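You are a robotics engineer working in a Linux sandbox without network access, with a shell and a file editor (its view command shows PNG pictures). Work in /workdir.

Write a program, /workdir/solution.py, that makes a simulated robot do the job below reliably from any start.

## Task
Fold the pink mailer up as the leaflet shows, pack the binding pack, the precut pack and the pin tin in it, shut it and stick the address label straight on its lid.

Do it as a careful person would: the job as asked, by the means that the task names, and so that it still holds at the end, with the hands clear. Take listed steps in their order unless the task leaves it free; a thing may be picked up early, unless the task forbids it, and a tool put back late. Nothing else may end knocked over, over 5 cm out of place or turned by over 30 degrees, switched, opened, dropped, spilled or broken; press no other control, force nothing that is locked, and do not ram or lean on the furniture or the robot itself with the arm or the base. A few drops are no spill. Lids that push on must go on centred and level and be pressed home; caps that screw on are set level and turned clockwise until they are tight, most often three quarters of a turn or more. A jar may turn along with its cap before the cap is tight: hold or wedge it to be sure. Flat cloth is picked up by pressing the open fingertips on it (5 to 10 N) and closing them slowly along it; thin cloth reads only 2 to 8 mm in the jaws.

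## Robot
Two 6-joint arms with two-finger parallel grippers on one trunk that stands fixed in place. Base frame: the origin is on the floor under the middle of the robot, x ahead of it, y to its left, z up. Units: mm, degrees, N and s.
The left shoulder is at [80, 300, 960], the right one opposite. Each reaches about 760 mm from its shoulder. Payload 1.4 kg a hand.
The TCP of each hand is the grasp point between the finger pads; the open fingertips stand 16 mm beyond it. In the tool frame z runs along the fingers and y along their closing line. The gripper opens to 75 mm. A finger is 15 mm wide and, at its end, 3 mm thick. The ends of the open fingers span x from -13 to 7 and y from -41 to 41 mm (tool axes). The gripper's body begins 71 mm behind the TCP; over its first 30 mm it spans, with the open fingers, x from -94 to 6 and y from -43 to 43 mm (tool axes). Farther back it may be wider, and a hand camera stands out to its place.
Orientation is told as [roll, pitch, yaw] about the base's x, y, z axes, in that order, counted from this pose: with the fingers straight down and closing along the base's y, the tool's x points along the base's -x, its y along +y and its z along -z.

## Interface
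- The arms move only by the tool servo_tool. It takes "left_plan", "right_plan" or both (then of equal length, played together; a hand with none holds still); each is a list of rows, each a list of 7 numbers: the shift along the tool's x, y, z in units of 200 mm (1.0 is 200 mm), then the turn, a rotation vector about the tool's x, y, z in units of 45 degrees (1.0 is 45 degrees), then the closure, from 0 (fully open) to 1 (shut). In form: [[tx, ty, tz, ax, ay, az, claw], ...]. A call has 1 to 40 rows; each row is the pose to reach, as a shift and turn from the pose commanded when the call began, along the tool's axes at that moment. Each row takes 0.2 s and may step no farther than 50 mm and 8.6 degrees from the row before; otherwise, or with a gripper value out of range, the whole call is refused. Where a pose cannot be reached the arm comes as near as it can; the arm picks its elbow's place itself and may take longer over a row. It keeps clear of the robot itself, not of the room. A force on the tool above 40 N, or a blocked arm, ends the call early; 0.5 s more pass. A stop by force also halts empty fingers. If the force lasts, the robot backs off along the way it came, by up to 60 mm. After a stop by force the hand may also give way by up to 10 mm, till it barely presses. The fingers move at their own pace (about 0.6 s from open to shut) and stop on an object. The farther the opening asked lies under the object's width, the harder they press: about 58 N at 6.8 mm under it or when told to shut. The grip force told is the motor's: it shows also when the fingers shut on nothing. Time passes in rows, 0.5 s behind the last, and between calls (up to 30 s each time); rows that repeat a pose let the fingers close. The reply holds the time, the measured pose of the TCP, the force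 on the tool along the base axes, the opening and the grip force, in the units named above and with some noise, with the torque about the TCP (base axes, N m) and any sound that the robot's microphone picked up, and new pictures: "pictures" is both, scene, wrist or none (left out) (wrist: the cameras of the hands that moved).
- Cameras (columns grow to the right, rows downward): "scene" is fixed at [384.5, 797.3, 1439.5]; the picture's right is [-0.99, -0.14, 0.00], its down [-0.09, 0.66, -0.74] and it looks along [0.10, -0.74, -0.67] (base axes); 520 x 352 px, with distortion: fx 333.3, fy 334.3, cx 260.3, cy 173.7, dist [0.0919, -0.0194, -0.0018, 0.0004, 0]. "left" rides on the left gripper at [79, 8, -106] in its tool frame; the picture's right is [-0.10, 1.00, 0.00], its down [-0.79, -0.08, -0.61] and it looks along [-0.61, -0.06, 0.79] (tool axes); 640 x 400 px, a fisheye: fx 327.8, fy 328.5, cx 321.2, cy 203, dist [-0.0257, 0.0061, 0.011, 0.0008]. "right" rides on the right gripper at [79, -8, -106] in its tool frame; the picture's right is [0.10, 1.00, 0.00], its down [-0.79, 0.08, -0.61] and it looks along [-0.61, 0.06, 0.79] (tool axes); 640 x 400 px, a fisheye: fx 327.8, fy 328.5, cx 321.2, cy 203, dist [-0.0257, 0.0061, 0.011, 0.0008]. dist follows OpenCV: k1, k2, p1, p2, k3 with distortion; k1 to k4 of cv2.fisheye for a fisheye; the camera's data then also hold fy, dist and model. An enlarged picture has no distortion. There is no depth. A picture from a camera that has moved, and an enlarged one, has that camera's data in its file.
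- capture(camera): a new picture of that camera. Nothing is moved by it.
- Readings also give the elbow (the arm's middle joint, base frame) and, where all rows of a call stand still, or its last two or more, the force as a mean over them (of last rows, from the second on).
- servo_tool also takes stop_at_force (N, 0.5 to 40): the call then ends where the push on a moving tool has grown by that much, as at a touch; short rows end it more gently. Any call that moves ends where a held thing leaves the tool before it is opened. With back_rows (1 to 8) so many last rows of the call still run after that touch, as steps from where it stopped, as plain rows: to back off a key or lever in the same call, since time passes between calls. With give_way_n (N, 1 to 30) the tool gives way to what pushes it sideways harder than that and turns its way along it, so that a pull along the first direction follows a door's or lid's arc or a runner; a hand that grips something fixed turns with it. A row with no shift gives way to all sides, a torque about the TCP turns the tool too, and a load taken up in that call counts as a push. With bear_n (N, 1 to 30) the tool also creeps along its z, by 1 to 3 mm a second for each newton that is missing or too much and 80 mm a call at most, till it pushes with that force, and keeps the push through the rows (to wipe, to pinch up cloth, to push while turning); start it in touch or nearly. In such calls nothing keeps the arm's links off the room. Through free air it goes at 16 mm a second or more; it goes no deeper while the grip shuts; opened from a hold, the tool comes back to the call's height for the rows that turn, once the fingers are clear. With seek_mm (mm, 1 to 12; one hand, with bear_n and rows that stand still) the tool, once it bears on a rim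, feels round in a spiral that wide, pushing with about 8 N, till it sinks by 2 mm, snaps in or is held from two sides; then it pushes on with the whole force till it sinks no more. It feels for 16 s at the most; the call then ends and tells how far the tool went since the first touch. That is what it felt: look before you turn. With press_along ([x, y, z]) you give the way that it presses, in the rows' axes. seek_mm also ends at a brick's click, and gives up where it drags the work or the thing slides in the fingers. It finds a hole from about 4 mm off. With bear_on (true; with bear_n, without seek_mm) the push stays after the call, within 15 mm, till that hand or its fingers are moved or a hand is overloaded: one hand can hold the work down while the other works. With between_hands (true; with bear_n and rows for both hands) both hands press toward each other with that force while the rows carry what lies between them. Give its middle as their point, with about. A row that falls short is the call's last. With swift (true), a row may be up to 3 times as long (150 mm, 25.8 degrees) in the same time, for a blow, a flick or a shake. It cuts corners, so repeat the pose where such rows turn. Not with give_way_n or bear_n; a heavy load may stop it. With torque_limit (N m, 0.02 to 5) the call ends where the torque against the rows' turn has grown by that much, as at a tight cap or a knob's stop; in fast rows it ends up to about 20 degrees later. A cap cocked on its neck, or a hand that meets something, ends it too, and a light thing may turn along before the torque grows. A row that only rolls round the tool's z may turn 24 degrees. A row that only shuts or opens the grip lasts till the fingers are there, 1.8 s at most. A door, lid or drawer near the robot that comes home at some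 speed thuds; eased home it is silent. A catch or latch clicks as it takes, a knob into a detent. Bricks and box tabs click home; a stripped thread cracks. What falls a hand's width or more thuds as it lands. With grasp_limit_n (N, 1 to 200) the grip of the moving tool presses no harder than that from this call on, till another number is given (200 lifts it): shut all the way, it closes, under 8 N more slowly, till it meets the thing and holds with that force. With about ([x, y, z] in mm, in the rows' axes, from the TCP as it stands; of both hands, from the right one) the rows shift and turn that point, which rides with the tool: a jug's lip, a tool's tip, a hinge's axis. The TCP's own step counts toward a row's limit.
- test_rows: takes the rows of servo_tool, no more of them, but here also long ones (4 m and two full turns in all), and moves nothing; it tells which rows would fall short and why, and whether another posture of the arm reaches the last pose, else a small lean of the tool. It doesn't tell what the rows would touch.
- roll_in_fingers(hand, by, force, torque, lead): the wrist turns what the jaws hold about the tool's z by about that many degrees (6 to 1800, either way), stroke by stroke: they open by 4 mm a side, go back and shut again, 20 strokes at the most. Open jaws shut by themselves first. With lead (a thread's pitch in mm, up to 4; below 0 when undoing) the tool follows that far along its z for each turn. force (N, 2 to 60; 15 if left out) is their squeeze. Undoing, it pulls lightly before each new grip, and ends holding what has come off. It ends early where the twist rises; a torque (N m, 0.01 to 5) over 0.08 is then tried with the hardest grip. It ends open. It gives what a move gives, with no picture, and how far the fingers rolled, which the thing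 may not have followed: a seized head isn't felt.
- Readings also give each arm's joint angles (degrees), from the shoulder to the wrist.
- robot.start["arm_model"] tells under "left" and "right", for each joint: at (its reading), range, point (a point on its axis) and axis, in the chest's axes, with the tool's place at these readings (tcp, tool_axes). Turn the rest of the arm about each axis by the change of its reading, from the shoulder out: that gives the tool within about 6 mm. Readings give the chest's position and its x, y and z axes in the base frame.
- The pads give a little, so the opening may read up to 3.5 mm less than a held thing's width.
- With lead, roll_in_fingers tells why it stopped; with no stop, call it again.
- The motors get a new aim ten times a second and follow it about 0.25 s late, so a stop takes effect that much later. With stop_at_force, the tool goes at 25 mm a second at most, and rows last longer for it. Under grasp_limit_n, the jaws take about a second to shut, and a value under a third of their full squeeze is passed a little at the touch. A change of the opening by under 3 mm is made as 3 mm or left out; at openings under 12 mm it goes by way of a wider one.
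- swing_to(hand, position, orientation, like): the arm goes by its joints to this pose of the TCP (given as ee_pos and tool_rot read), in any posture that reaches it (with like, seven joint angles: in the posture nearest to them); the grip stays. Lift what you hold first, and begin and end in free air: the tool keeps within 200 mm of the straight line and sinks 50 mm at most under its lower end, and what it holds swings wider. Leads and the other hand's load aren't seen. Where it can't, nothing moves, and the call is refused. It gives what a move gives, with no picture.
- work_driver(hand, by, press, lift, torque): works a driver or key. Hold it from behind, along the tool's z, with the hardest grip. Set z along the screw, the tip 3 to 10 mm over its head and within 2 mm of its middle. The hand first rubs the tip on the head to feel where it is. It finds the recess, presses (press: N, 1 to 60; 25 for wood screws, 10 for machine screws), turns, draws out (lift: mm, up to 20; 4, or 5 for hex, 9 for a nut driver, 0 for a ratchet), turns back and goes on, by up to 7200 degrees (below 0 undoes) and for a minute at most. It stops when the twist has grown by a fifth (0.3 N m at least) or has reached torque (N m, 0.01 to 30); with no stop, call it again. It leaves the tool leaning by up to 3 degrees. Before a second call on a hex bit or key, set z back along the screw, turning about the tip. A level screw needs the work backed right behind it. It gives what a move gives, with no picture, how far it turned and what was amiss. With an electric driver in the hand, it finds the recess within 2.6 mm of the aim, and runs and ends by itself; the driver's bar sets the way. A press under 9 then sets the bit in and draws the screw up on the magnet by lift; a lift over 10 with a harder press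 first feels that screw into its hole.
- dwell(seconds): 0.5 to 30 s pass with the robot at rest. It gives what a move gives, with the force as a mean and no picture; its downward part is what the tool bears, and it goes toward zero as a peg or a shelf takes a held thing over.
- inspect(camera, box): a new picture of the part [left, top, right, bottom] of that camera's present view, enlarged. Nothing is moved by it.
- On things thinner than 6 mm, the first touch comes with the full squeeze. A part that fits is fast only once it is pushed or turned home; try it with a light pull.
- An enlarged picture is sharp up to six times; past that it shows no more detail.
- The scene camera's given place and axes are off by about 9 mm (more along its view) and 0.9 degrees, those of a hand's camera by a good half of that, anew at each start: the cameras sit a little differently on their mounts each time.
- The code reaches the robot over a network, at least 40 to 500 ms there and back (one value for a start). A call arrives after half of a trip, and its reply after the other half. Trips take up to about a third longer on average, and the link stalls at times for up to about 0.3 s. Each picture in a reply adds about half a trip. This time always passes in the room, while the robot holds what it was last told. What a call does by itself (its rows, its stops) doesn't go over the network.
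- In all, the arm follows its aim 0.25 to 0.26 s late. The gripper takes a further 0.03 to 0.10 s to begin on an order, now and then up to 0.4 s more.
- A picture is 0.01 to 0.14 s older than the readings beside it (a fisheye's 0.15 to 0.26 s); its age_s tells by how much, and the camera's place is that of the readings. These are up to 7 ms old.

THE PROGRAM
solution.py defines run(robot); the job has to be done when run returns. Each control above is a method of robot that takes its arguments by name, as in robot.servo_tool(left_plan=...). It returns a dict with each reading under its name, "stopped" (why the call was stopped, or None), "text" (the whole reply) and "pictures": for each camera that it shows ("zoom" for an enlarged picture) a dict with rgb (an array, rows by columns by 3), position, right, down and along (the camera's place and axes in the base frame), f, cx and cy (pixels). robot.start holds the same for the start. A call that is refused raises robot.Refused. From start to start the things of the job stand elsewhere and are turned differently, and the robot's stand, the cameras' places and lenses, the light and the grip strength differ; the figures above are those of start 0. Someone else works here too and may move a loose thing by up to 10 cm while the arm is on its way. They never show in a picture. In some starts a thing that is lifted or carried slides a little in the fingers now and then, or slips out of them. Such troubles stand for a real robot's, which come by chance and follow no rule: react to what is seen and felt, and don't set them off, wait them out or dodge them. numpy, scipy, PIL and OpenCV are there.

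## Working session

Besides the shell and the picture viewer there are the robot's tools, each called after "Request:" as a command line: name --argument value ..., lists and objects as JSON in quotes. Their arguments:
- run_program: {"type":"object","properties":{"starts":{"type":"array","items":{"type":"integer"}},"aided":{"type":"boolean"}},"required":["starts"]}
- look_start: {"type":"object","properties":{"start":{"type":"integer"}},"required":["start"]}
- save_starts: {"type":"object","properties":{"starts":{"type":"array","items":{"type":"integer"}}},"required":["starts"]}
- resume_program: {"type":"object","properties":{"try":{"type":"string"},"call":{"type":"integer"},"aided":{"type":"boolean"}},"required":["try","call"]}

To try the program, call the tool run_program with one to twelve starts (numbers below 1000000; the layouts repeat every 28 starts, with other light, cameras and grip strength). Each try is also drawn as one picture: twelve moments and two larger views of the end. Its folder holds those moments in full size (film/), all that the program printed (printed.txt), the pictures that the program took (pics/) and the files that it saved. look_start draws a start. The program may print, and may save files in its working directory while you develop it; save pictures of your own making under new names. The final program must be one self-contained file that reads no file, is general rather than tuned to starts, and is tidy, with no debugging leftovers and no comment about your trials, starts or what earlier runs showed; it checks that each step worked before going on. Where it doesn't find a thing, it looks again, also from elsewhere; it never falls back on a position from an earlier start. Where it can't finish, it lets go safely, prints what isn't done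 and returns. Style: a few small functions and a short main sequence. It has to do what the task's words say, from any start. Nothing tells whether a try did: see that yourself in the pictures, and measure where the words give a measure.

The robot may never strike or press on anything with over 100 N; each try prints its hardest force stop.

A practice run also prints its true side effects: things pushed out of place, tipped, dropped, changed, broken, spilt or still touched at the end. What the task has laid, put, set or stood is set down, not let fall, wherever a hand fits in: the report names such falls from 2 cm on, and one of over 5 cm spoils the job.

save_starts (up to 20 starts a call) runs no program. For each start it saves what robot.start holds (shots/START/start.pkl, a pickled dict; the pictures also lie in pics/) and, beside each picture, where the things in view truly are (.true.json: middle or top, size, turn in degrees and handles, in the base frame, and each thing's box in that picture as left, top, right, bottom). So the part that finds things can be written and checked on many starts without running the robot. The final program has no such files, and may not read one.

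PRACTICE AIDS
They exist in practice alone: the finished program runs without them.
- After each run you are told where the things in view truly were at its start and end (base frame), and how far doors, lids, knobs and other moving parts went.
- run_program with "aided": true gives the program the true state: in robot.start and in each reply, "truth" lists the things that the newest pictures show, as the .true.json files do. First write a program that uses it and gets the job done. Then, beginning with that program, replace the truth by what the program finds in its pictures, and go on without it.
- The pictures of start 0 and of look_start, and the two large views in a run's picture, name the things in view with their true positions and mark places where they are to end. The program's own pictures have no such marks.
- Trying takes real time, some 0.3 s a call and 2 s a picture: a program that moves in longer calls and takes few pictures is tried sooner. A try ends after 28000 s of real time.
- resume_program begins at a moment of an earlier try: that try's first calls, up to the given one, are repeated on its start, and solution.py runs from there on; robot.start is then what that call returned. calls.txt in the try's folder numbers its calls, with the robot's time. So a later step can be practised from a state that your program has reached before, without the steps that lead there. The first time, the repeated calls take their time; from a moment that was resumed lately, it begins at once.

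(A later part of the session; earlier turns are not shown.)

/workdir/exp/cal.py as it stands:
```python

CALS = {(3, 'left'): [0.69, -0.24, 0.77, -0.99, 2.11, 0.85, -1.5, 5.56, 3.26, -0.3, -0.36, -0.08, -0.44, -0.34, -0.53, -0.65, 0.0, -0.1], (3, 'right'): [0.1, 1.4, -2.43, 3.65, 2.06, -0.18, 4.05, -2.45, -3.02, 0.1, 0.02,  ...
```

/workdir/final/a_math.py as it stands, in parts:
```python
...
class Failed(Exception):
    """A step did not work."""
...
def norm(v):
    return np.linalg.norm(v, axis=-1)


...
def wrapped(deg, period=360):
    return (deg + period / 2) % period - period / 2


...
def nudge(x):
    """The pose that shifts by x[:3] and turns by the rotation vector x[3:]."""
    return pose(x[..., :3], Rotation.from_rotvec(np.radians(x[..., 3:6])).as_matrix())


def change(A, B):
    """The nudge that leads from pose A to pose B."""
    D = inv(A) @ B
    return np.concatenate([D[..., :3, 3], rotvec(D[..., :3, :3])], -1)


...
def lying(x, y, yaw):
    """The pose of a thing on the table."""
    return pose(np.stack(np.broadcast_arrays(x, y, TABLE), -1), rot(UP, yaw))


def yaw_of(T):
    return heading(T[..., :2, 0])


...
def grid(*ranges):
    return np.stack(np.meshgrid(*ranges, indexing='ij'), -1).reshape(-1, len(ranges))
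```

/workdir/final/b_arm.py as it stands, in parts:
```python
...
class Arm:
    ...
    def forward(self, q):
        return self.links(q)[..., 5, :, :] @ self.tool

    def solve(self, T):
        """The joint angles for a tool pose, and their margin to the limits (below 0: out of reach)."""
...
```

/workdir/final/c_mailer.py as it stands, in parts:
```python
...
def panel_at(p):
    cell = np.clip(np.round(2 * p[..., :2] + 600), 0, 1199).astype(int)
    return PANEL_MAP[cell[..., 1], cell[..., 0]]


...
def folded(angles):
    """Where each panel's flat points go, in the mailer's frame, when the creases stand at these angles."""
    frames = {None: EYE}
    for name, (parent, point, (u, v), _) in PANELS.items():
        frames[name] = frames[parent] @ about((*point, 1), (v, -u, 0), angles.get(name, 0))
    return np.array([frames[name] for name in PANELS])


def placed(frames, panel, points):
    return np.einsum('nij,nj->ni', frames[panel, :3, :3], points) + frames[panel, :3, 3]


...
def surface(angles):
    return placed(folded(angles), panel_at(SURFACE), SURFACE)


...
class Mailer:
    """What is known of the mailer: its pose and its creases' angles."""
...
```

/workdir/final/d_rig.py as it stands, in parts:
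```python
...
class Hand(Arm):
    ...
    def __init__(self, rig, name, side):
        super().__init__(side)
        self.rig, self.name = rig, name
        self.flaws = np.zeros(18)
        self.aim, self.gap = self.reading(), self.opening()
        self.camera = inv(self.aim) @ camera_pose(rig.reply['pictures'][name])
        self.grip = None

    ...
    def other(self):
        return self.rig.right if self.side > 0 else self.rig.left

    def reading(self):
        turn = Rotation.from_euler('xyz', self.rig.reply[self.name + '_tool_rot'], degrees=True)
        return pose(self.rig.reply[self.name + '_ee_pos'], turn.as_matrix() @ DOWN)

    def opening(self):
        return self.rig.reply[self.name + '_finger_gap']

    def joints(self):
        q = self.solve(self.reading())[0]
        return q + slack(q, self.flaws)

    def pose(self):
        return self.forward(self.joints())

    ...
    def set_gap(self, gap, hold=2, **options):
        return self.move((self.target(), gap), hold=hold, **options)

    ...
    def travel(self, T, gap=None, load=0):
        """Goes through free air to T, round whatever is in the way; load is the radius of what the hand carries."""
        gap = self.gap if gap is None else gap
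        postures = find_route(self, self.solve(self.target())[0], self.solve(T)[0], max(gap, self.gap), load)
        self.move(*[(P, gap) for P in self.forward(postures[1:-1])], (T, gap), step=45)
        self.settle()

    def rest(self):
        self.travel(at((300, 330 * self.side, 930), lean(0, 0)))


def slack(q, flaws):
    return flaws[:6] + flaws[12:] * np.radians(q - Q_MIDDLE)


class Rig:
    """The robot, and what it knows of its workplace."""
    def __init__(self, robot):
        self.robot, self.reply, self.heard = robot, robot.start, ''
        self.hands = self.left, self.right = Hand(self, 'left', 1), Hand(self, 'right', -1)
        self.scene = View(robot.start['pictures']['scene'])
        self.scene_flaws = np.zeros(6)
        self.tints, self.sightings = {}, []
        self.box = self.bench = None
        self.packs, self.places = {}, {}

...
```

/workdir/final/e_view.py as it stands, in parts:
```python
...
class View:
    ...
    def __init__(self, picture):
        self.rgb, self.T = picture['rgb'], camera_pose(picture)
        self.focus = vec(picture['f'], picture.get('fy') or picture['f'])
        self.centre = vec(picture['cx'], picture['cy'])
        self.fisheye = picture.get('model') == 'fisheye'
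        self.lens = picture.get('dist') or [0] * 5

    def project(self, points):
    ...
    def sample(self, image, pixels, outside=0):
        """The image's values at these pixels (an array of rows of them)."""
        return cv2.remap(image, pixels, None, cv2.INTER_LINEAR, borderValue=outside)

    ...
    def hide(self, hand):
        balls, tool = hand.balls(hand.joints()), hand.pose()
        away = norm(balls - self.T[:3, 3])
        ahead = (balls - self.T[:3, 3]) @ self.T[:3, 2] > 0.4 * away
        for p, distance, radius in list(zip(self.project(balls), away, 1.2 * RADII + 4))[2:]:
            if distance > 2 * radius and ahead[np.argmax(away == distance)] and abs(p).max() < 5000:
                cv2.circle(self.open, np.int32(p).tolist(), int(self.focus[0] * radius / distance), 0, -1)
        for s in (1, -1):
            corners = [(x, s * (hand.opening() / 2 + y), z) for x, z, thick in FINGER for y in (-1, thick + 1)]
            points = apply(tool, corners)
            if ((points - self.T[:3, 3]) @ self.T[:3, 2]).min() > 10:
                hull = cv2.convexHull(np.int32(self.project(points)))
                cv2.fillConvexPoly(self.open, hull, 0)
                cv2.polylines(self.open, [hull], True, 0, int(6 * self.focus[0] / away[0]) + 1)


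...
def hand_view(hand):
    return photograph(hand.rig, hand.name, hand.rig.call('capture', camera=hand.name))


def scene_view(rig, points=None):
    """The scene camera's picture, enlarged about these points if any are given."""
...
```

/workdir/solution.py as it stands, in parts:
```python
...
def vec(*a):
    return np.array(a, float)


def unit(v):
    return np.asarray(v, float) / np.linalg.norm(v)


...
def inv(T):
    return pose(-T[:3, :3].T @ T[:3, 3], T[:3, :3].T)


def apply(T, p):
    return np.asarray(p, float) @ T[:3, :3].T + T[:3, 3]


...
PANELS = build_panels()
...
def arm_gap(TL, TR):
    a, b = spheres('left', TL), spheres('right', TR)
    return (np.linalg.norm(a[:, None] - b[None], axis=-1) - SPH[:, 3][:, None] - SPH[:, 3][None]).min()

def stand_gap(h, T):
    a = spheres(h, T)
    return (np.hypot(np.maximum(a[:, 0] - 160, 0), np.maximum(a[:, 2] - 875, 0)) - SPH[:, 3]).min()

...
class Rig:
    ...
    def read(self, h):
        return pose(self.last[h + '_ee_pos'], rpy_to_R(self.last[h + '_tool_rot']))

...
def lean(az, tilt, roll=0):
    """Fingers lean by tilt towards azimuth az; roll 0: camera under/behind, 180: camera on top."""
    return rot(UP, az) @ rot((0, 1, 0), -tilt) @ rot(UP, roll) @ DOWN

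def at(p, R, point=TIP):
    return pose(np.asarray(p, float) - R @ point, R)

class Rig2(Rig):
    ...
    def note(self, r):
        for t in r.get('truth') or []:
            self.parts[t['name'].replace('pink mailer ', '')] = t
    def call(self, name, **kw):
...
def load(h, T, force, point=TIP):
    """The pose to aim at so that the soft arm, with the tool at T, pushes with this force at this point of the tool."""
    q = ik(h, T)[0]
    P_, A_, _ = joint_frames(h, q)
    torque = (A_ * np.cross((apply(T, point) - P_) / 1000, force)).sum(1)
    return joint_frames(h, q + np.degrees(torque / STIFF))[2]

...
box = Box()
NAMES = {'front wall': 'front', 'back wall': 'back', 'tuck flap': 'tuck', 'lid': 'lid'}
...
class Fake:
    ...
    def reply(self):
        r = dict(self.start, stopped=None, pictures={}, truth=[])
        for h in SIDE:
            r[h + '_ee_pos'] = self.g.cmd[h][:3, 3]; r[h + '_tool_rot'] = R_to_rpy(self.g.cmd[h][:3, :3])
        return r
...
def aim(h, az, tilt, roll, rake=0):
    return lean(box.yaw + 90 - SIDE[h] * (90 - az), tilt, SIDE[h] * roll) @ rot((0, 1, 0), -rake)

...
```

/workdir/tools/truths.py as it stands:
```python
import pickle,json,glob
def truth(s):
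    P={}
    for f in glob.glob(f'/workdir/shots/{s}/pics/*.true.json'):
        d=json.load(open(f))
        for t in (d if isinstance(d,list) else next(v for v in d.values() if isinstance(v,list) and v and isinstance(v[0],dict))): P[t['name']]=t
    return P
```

```bash
cd /workdir && python3 - <<'E'
s=open('final/e_view.py').read()
s=s.replace("self.lens = picture.get('dist') or [0] * 5","self.lens = picture.get('dist', np.zeros(5))")
s=s.replace("""        ahead = (balls - self.T[:3, 3]) @ self.T[:3, 2] > 0.4 * away
        for p, distance, radius in list(zip(self.project(balls), away, 1.2 * RADII + 4))[2:]:
            if distance > 2 * radius and ahead[np.argmax(away == distance)] and abs(p).max() < 5000:
                cv2.circle(self.open, np.int32(p).tolist(), int(self.focus[0] * radius / distance), 0, -1)
""","""        ahead = (balls - self.T[:3, 3]) @ self.T[:3, 2] > np.maximum(0.3 * away, 2 * RADII)
        sizes = self.focus[0] * (1.2 * RADII + 4) / away
        for p, size in list(zip(self.project(balls[2:][ahead[2:]]), sizes[2:][ahead[2:]])):
            cv2.circle(self.open, np.int32(p).tolist(), int(size), 0, -1)
""").replace("in list(zip(self.project(balls[2:][ahead[2:]]), sizes[2:][ahead[2:]])):","in zip(self.project(balls[2:][ahead[2:]]), sizes[2:][ahead[2:]]):")
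open('final/e_view.py','w').write(s)
E
cat > final/f_see.py <<'E'

# ---------------------------------------------------------------- seeing the mailer

PINK = 0.12


def search(views, images, points, weights, places, yaws):
    """The pose on the table at which the images' values at the points, weighted, add up highest, and that sum."""
    best = (-np.inf, None)
    for yaw in yaws:
        poses = lying(*places.T, yaw)
        scores = sum(v.sample(image, v.project(apply(poses, points))) for v, image in zip(views, images)) @ weights
        best = max(best, (scores.max(), poses[scores.argmax()]), key=lambda found: found[0])
    return best[::-1]


def search_near(views, images, points, weights, M, span, turn, count=7):
    steps = np.linspace(-1, 1, count)
    return search(views, images, points, weights, M[:2, 3] + span * grid(steps, steps), yaw_of(M) + turn * steps)[0]


def search_mailer(views, angles, M=None, span=110, turn=35):
    """Roughly where the mailer is: near M, or anywhere."""
    images = [(np.float32(v.pink > PINK) - 0.6) * v.open for v in views]
    points = surface(angles)[::7]
    weights = np.ones(len(points))
    if M is None:
        M = search(views, images, points, weights, grid(range(240, 660, 25), range(-300, 380, 25)), range(0, 360, 10))[0]
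    else:
        M = search_near(views, images, points, weights, M, span, turn, 15)
    return search_near(views, images, points, weights, M, 20, 8, 9)


def first_hits(frames, eye, rays):
    """The nearest panel that each ray meets (-1: none), and how far away."""
    back = inv(frames)
    origin, way = apply(back, eye)[:, None], unit(rays) @ np.swapaxes(back[:, :3, :3], 1, 2)
    far = (1 - origin[..., 2]) / (way[..., 2] + 1e-12)
    far[(far < 0) | (panel_at(origin + far[..., None] * way) != np.arange(len(frames))[:, None])] = np.inf
    return np.where(np.isfinite(far.min(0)), far.argmin(0), -1), far.min(0)


class Edges:
    """The mailer's edges that a view should show, and where it does show them, within a reach in mm."""

    def __init__(self, view, frames, panels, reach):
        self.eye = view.T[:3, 3]
        self.predict(view, frames, np.flatnonzero(np.isin(RIM_PANEL, panels)), reach < 7)
        self.found, self.planes = np.zeros(0, bool), np.zeros((0, 3))
        if len(self.index):
            self.match(view, reach)

    def predict(self, view, frames, index, with_inner):
        panel = RIM_PANEL[index]
        points, normal = placed(frames, panel, RIM[index]), frames[panel, :3, 2]
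        out = placed(frames, panel, (RIM + RIM_OUT)[index]) - points
        rays = points - self.eye
        across = np.cross(unit(rays), np.cross(normal, out))
        facing = (unit(across) * out).sum(1)
        length, across = norm(across), unit(across) * np.sign(facing)[:, None]
        beyond, far = first_hits(frames, self.eye, rays + 2.5 * across)
        marked = (abs((frames[beyond, :3, 2] * normal).sum(1)) < 0.9) | (abs(far - norm(rays)) > 15)
        shown = (first_hits(frames, self.eye, rays - 1.5 * out)[0] == panel) & (abs(facing) > 0.1)
        shown &= (beyond < 0) | (marked & with_inner)
        shown &= (view.sample(view.open, view.project(points)[None])[0] > 0.9) & (unit(rays) @ view.T[:3, 2] > 0.3)
        self.index, self.points, self.across, self.outer = index[shown], points[shown], across[shown], beyond[shown] < 0
        self.pixel = norm(rays[shown]) / view.focus[0]
        self.weight = length[shown] * np.where(self.outer, 1, 0.4)

    def match(self, view, reach):
        n = int(reach / np.median(self.pixel)) + 1
        offsets = np.arange(-n - 3, n + 4) * self.pixel[:, None]
        pixels = view.project(self.points[:, None] + offsets[..., None] * self.across[:, None])
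        colour, pink, seen = (view.sample(image, pixels) for image in (view.colour, view.pink, view.open))
        contrast = norm(colour[:, 2:] - colour[:, :-2]) / (colour[:, 1:-1].mean(2) + 20)
        before, here, after = contrast[:, 1:-3], contrast[:, 2:-2], contrast[:, 3:-1]
        fits = (pink[:, :-6] > PINK) & ((pink[:, 6:] < PINK) == self.outer[:, None]) & (seen[:, :-6] * seen[:, 6:] > 0.9)
        fits &= (here > 0.07) & (here >= before) & (here > after)
        best = np.arange(len(fits)), (fits * np.minimum(here, 0.3) * (1 - 0.6 * abs(np.linspace(-1, 1, 2 * n + 1)))).argmax(1)
        shift = 0.5 * (after - before)[best] / np.maximum((2 * here - before - after)[best], 1e-6)
        self.found = fits[best]
        self.offset = offsets[:, 3:-3][best] + np.clip(shift, -0.5, 0.5) * self.pixel
        rays = self.points - self.eye
        self.planes = self.across - unit(rays) * (self.offset / norm(rays))[:, None]

    def misses(self, frames):
        """How far the found edges lie from those of these frames."""
        index = self.index[self.found]
        return ((placed(frames, RIM_PANEL[index], RIM[index]) - self.eye) * self.planes[self.found]).sum(1)

    def score(self):
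        return self.weight @ (self.found - 0.4)


class Estimate:
    """The mailer's pose and angles that fit the views best, given a guess and how far off it may be."""

    def __init__(self, views, M, angles, spread, doubts, reach=12):
        self.views, self.guess, self.names = views, (M, angles), list(doubts)
        self.spread = np.r_[spread, list(doubts.values())]
        self.x = np.zeros(len(self.spread))
        unsure = [name for name in NAMES if doubts.get(name, 0) > 6]
        for near in (reach, reach / 1.5, reach / 2.5):
            self.refine(panels_without(unsure), near)
        for k, name in enumerate(unsure):
            self.scan(name, panels_without(unsure[k + 1:]))
        for near in (5, 3.5, 2.5, 2):
            self.refine(panels_without([]), near)
        self.M, self.angles = self.state(self.x)
        self.doubts = dict(zip(self.names, np.sqrt(np.diag(self.covariance))[6:]))
        found = np.concatenate([e.found[e.outer] for e in self.edges])
        self.seen, self.agreement = found.sum(), found.sum() / (len(found) + 1e-9)

    def state(self, x):
        M, angles = self.guess
        return M @ nudge(x[:6]), angles | {name: angles[name] + d for name, d in zip(self.names, x[6:])}

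    def frames(self, x):
        M, angles = self.state(x)
        return M @ folded(angles)

    def scan(self, name, panels):
        """Tries one crease at all likely angles."""
        k = 6 + self.names.index(name)
        moved = np.setdiff1d(panels, panels_without([name]))
        step = 220 / np.ptp(RIM[np.isin(RIM_PANEL, moved)] @ (*PANELS[name][2], 0)).clip(40)
        best = (-np.inf, self.x)
        for turn in np.arange(-2.5 * self.spread[k], 2.5 * self.spread[k], step):
            x = np.where(np.arange(len(self.x)) == k, turn, self.x)
            score = sum(Edges(v, self.frames(x), moved, 2.5).score() for v in self.views) - (turn / self.spread[k]) ** 2
            best = max(best, (score, x), key=lambda tried: tried[0])
        self.x = best[1]

    def refine(self, panels, reach):
        self.edges = [Edges(v, self.frames(self.x), panels, reach) for v in self.views]
        noise = np.concatenate([np.hypot(e.pixel, 0.8)[e.found] for e in self.edges])
        weight = np.concatenate([e.weight[e.found] for e in self.edges]) / noise ** 2
        tries = map(self.frames, self.x + 0.01 * np.eye(len(self.x) + 1, len(self.x), -1))
        misses = np.array([np.concatenate([e.misses(frames) for e in self.edges]) for frames in tries])
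        J, step = (misses[1:] - misses[0]) / 0.01, 0 * self.x
        for _ in range(6):
            trust = weight / (1 + ((misses[0] + step @ J) / np.maximum(reach / 4, 0.7 * noise)) ** 2)
            self.covariance = inv(J * trust @ J.T + np.diag(self.spread ** -2))
            step = -self.covariance @ (J * trust @ misses[0] + self.x / self.spread ** 2)
        self.x = self.x + step


def panels_without(names):
    """The panels that hang on none of these creases."""
    kept = [None]
    for name, panel in PANELS.items():
        if name not in names and panel[0] in kept:
            kept.append(name)
    return [NAMES.index(name) for name in kept[1:]]


# ---------------------------------------------------------------- calibrating on the flat blank

FLAW_SPREAD = np.repeat([3, 3, 0.7, 1], [6, 3, 3, 6])
SCENE_SPREAD = np.repeat([7, 0.6], 3)
SIGHTING_NOISE = np.diag(np.repeat([0.6, 0.15], 3) ** 2)


def sight_blank(rig, view, hand, batch):
    """Notes how the blank lies before a camera."""
    M = search_mailer([view], rig.box.angles, rig.box.M, 45, 8)
    seen = Estimate([view], M, rig.box.angles, np.repeat([25, 5], 3), {}, 20)
    if seen.seen > 60 and seen.agreement > 0.7:
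        weights = np.linalg.cholesky(inv(seen.covariance + SIGHTING_NOISE)).T
        q = hand.solve(hand.reading())[0] if hand else np.zeros(6)
        rig.sightings.append((hand.side if hand else 0, batch, q, inv(view.T) @ seen.M, weights))


def fit_flaws(rig, blanks):
    """Finds the arms' and cameras' flaws, and the blank's place in each batch, that explain the sightings."""
    sides, batches, q, seen, weights = map(np.array, zip(*rig.sightings))
    spread = np.r_[FLAW_SPREAD, FLAW_SPREAD, SCENE_SPREAD]

    def misfit(x):
        cameras = np.tile(rig.scene.T @ nudge(x[36:42]), (len(q), 1, 1))
        for hand, flaws in zip(rig.hands, (x[:18], x[18:36])):
            own = q[sides == hand.side]
            cameras[sides == hand.side] = hand.forward(own + slack(own, flaws)) @ hand.camera @ nudge(flaws[6:12])
        lay = lying(*x[42:].reshape(-1, 3)[batches].T)
        return np.r_[(weights @ change(seen, inv(cameras) @ lay)[..., None]).ravel(), x[:42] / spread]

    start = np.r_[rig.left.flaws, rig.right.flaws, rig.scene_flaws, np.ravel([(*M[:2, 3], yaw_of(M)) for M in blanks])]
    x = least_squares(misfit, start, loss='soft_l1', f_scale=2, max_nfev=8).x
    rig.left.flaws, rig.right.flaws, rig.scene_flaws = x[:18], x[18:36], x[36:42]
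    blanks[:] = lying(*x[42:].reshape(-1, 3).T)
    rig.box.M = blanks[-1]


def viewpoints(hand, count, chance):
    """Tool poses, as unlike as may be, from which the hand's camera sees the blank well."""
    def some(low, high):
        return chance.uniform(low, high, 3000)

    R = lean(hand.side * some(-130, 40), some(0, 55), some(-110, 110))
    targets = apply(hand.rig.box.M, np.c_[some(-60, 60), some(0, 110), some(0, 0)])
    T = at(targets - (R @ hand.camera[:3, 2]) * some(260, 380)[:, None], R, hand.camera[:3, 3])
    q, margin = hand.solve(T)
    balls = hand.balls(q)
    good = (margin > 10) & ((balls[..., 2] - RADII).min(1) > TABLE + 105) & (balls[..., 0].max(1) < 590)
    good &= (stand_gap(balls) > 40) & (arm_gap(balls, hand.other.balls(hand.other.joints())) > 60)
    good &= ((R @ hand.camera[:3, 2])[:, 2] < -0.6) & (abs(balls[:, :12, 1]).max(1) < 400)
    T, q = T[good], q[good] * (1.5, 2, 1.5, 1, 1, 0.7)
    chosen = [norm(q - q.mean(0)).argmin()]
    while len(chosen) < min(count, len(q)):
        chosen.append(norm(q[:, None] - q[chosen]).min(1).argmax())
    tour = chosen[:1]
    while len(tour) < len(chosen):
        tour.append(min(set(chosen) - set(tour), key=lambda k: norm(q[k] - q[tour[-1]])))
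    return T[tour]


def find_blank(rig):
    """Looks for the flat blank all over the table, with the hands' cameras too if need be."""
    flat = Mailer(EYE).angles
    for view in itertools.chain([scene_view(rig)], (look_from(hand, 60 * hand.side) for hand in rig.hands)):
        seen = Estimate([view], search_mailer([view], flat), flat, np.repeat([15, 3], 3), {}, 20)
        if seen.seen > 100 and seen.agreement > 0.7:
            heart = apply(seen.M, HEART)
            heart += (heart - view.T[:3, 3]) * (heart[2] - TABLE) / (view.T[2, 3] - heart[2])
            rig.box = Mailer(lying(*heart[:2], yaw_of(seen.M)) @ pose(-HEART))
            return
    raise Failed('the flat mailer was not found')


def look_from(hand, y, towards=0):
    """A view of the table from high up."""
    hand.travel(at((340, y, 1020), lean(towards, 0)))
    hand.set_gap(75, hold=3)
    view = hand_view(hand)
    return view


def calibrate(rig, count):
    """Looks at the flat blank from many postures, to learn where the hands and cameras truly are."""
    for _ in range(3):
        kept, batch = list(rig.sightings), len(rig.blanks)
        rig.blanks.append(rig.box.M)
        sight_blank(rig, scene_view(rig, rig.box.points()), None, batch)
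        for hand in rig.hands:
            for T in viewpoints(hand, count, np.random.default_rng(batch)):
                hand.travel(T, 75)
                hand.set_gap(75)
                sight_blank(rig, hand_view(hand), hand, batch)
                if rig.sightings:
                    fit_flaws(rig, rig.blanks)
            hand.rest()
        view = scene_view(rig, rig.box.points())
        again = Estimate([view], rig.box.M, rig.box.angles, (3, 3, 1, 0.3, 0.3, 1), {}, 5)
        if again.agreement > 0.6 and len(rig.sightings) - len(kept) > count:
            return
        rig.sightings = kept
        find_blank(rig)
    raise Failed('the hands could not be calibrated on the blank')

E
sed -i "s/self.tints, self.sightings = {}, \[\]/self.tints, self.sightings, self.blanks = {}, [], []/" final/d_rig.py
cat > final/dev.py <<'E'

# ======== development harness (not part of the final program) ========
import pickle, glob, time, traceback, os, json
np.set_printoptions(precision=1, suppress=True, linewidth=220)
LOGF = None
def say(*a):
    global LOGF
    LOGF = LOGF or open('out.txt', 'w')
    print(*a, file=LOGF, flush=True)

TNAMES = {'front wall': 'front', 'back wall': 'back', 'tuck flap': 'tuck', 'lid': 'lid'}
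for s_ in ('left', 'right'):
    TNAMES.update({s_ + ' outer wall': s_ + ' outer', s_ + ' wall top': s_ + ' top', s_ + ' inner wall': s_ + ' inner', s_ + ' front ear': s_ + ' front ear', s_ + ' back ear': s_ + ' back ear', s_ + ' lid wing': s_ + ' wing'})

class Dev:
    n = 0; truth = {}; fresh = {}; log = []; rig = None; looks = []

_call = Rig.call
def dev_call(self, tool, **kw):
    Dev.n += 1; Dev.rig = self
    r = _call(self, tool, **kw)
    for t in r.get('truth') or []:
        k = t['name'].replace('pink mailer ', ''); Dev.truth[k] = t; Dev.fresh[k] = Dev.n
    odd = {k: r[k] for k in r if r[k] is not None and (k in ('heard', 'stopped') or 'out of reach' in k or 'leant' in k)}
    if odd: say(f'   [{Dev.n}] ***', str(odd)[:200])
    Dev.log.append((Dev.n, tool, {k: v for k, v in kw.items() if 'plan' not in k}, {k: v for k, v in r.items() if k not in ('pictures', 'text')}, {h.name: (h.aim.copy(), h.gap) for h in self.hands}))
    return r
Rig.call = dev_call

_photograph = photograph
def photograph(rig, camera, reply):
    v = _photograph(rig, camera, reply)
    v.note = dict(n=Dev.n, camera=camera, T=v.T.copy(), tint=rig.tints[camera], hands=[(h.joints(), h.opening()) for h in rig.hands])
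    return v

def true_box():
    m = Dev.truth.get('pink mailer')
    if not m: return None, {}
    return lying(*m['centre'][:2], m['yaw']), {TNAMES[k]: t['now'] for k, t in Dev.truth.items() if k in TNAMES}

def off(M, T): return vec(*(M[:2, 3] - T[:2, 3]), wrapped(yaw_of(M) - yaw_of(T)))

class Pickler(pickle.Pickler):
    def persistent_id(self, o):
        if o is Dev.rig.robot: return 'robot'
        if isinstance(o, type) and globals().get(o.__name__) is o and o.__name__ != 'Rotation': return o.__name__
class Unpickler(pickle.Unpickler):
    def persistent_load(self, k): return self.robot if k == 'robot' else globals()[k]

def checkpoint(rig, k):
    rig.reply = {a: b for a, b in rig.reply.items() if a != 'pictures'}
    with open(f'state{Dev.n}.pkl', 'wb') as f: Pickler(f).dump((rig, k, Dev.n, Dev.truth, Dev.fresh))

def run(robot):
    t0 = time.process_time(); first = 0
    if RESUME:
        u = Unpickler(open(glob.glob(f'/workdir/runs/{RESUME[0]:03d}_start{RESUME[1]}')[0] + f'/state{RESUME[2]}.pkl', 'rb')); u.robot = robot
        rig, first, Dev.n, Dev.truth, Dev.fresh = u.load()
    else:
        rig = Rig(robot)
    Dev.rig = rig
    for t in robot.start.get('truth') or []: Dev.truth[t['name'].replace('pink mailer ', '')] = t
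    try:
        for k, (name, step) in enumerate(STEPS):
            if k < first: continue
            step(rig)
            say(f'== {k} {name} done: call {Dev.n} t={rig.reply["time_s"]:.0f} cpu={time.process_time() - t0:.0f}')
            checkpoint(rig, k + 1)
            if name == UNTIL: break
    except Exception as e:
        say(f'== FAILED in {name} at call {Dev.n}:', repr(e), [f'{f.name}:{f.lineno}' for f in traceback.extract_tb(e.__traceback__)][1:])
    finally:
        pickle.dump((Dev.log, Dev.looks), open('log.pkl', 'wb'))

RESUME = UNTIL = None
E
cat > exp/f1.py <<'E'
def cal_test(rig):
    for h in rig.hands: h.rest()
    find_blank(rig); say('found', off(rig.box.M, true_box()[0]))
    for count in (6, 14):
        calibrate(rig, count); say('cal', len(rig.sightings), off(rig.box.M, true_box()[0]), '\n', rig.left.flaws, '\n', rig.right.flaws, rig.scene_flaws)
    views = [scene_view(rig)]
    for h in rig.hands:
        views += [look_from(h, 300 * h.side, 0), look_from(h, 60 * h.side, 25 * h.side)]; h.rest()
    Dev.looks.append([v.note for v in views])
STEPS = [('cal', cal_test)]
E
cat > tools/b.sh <<'E'
#!/bin/bash
# dev build: final parts + harness + overrides
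cd /workdir; cat final/[a-z]_*.py final/dev.py "$@" > solution.py; python3 -m pyflakes solution.py 2>/dev/null | head; python3 -c "import solution"
E
chmod +x tools/b.sh; tools/b.sh exp/f1.py
cat > /tmp/t2.py <<'E'
import sys; sys.path.insert(0,'/workdir')
from solution import *
import solution as S
exec(open('/workdir/tools/truths.py').read())
for s in range(28):
    class R: start=pickle.load(open(f'/workdir/shots/{s}/start.pkl','rb'))
    rig=Rig(R); t=time.time()
    m=truth(s)['pink mailer']; T=lying(*m['centre'][:2],m['yaw'])
    v=S.photograph(rig,'scene',{'pictures':{'scene':R.start['pictures']['scene']}})
    flat=Mailer(EYE).angles; M=search_mailer([v],flat); t1=time.time()
    e=Estimate([v],M,flat,np.repeat([15,3],3),{},20); rig.box=Mailer(T)
    print(s,off(M,T),off(e.M,T),int(e.M[2,3]),e.seen,round(e.agreement,2),round(t1-t,2),round(time.time()-t1,2), end=' | ' if s%2==0 else '\n')
E
python3 /tmp/t2.py
```

```text
0 [13.  5. -1.] [ 7.7 20.6 -0.1] 757 239 0.79 0.25 0.04 | 1 [  0. -16.  -1.] [-12.9  12.   -0.1] 769 261 0.94 0.24 0.04
2 [-19. -13.  -2.] [-21.3  13.1  -1.7] 764 251 0.93 0.24 0.04 | 3 [ 32. -25.  -1.] [ 26.  -17.1   0.6] 758 172 0.88 0.24 0.04
4 [-12.   3.   0.] [-12.4   3.6   0.4] 750 225 0.85 0.24 0.05 | 5 [28. 12.  1.] [ 19.8 -25.4  -0.1] 769 227 0.9 0.31 0.04
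6 [-6.  0.  2.] [-7.1  2.4 -0.4] 730 255 0.94 0.25 0.04 | 7 [  6. -22.   2.] [ 8.4 -6.8  0.5] 755 271 0.94 0.33 0.04
8 [8. 1. 0.] [10.7  9.   0.5] 745 298 0.95 0.25 0.05 | 9 [23.  3.  0.] [19.9 14.4  0.5] 750 275 0.86 0.25 0.05
10 [-28.  10.   0.] [-30.2  -1.9   0.5] 747 232 0.82 0.26 0.05 | 11 [14. -2.  3.] [ 4.  22.5  0.7] 766 237 0.87 0.32 0.04
12 [-14.  -7.  -5.] [ -7.9 -10.9  -1.2] 728 251 0.92 0.26 0.04 | 13 [-16.  33.  -1.] [-13.5  31.1   0.2] 738 242 0.9 0.31 0.04
14 [-10. -16.   0.] [-15.4  -8.6   0.3] 735 297 0.95 0.24 0.04 | 15 [14. 27. -1.] [ 5.6 10.7 -0.6] 759 246 0.86 0.23 0.04
16 [ 5. 16.  0.] [-2.5 -1.3 -0.4] 761 233 0.92 0.24 0.05 | 17 [-1.  1.  0.] [-3.8  8.5 -0.6] 749 269 0.88 0.23 0.04
18 [ 13. -26.   2.] [ 6.2 -3.   0.3] 752 218 0.94 0.24 0.04 | 19 [-11.   5.  -3.] [-14.2  -7.5  -1.4] 733 273 0.9 0.28 0.04
20 [-2. -7. -2.] [-5.8  2.3 -1.1] 756 221 0.92 0.32 0.04 | 21 [-15.  12.   0.] [-15.2  12.1  -0.2] 738 257 0.92 0.24 0.04
22 [ 0. 28.  0.] [-5.8 -2.2 -0. ] 760 280 0.9 0.31 0.04 | 23 [ 20. -25.  -1.] [ 12.4 -10.4   0.3] 753 236 0.9 0.25 0.05
24 [-13.   5.   2.] [-14.8   7.7   0.7] 738 211 0.87 0.31 0.04 | 25 [-17. -13.  -1.] [-14.7 -16.   -0.7] 739 236 0.92 0.24 0.04
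26 [ 5. -5.  2.] [ 1.3 -3.1 -0. ] 727 233 0.9 0.25 0.04 | 27 [-6.  6.  1.] [-6.5  3.8  0.8] 733 301 0.95 0.24 0.04
```

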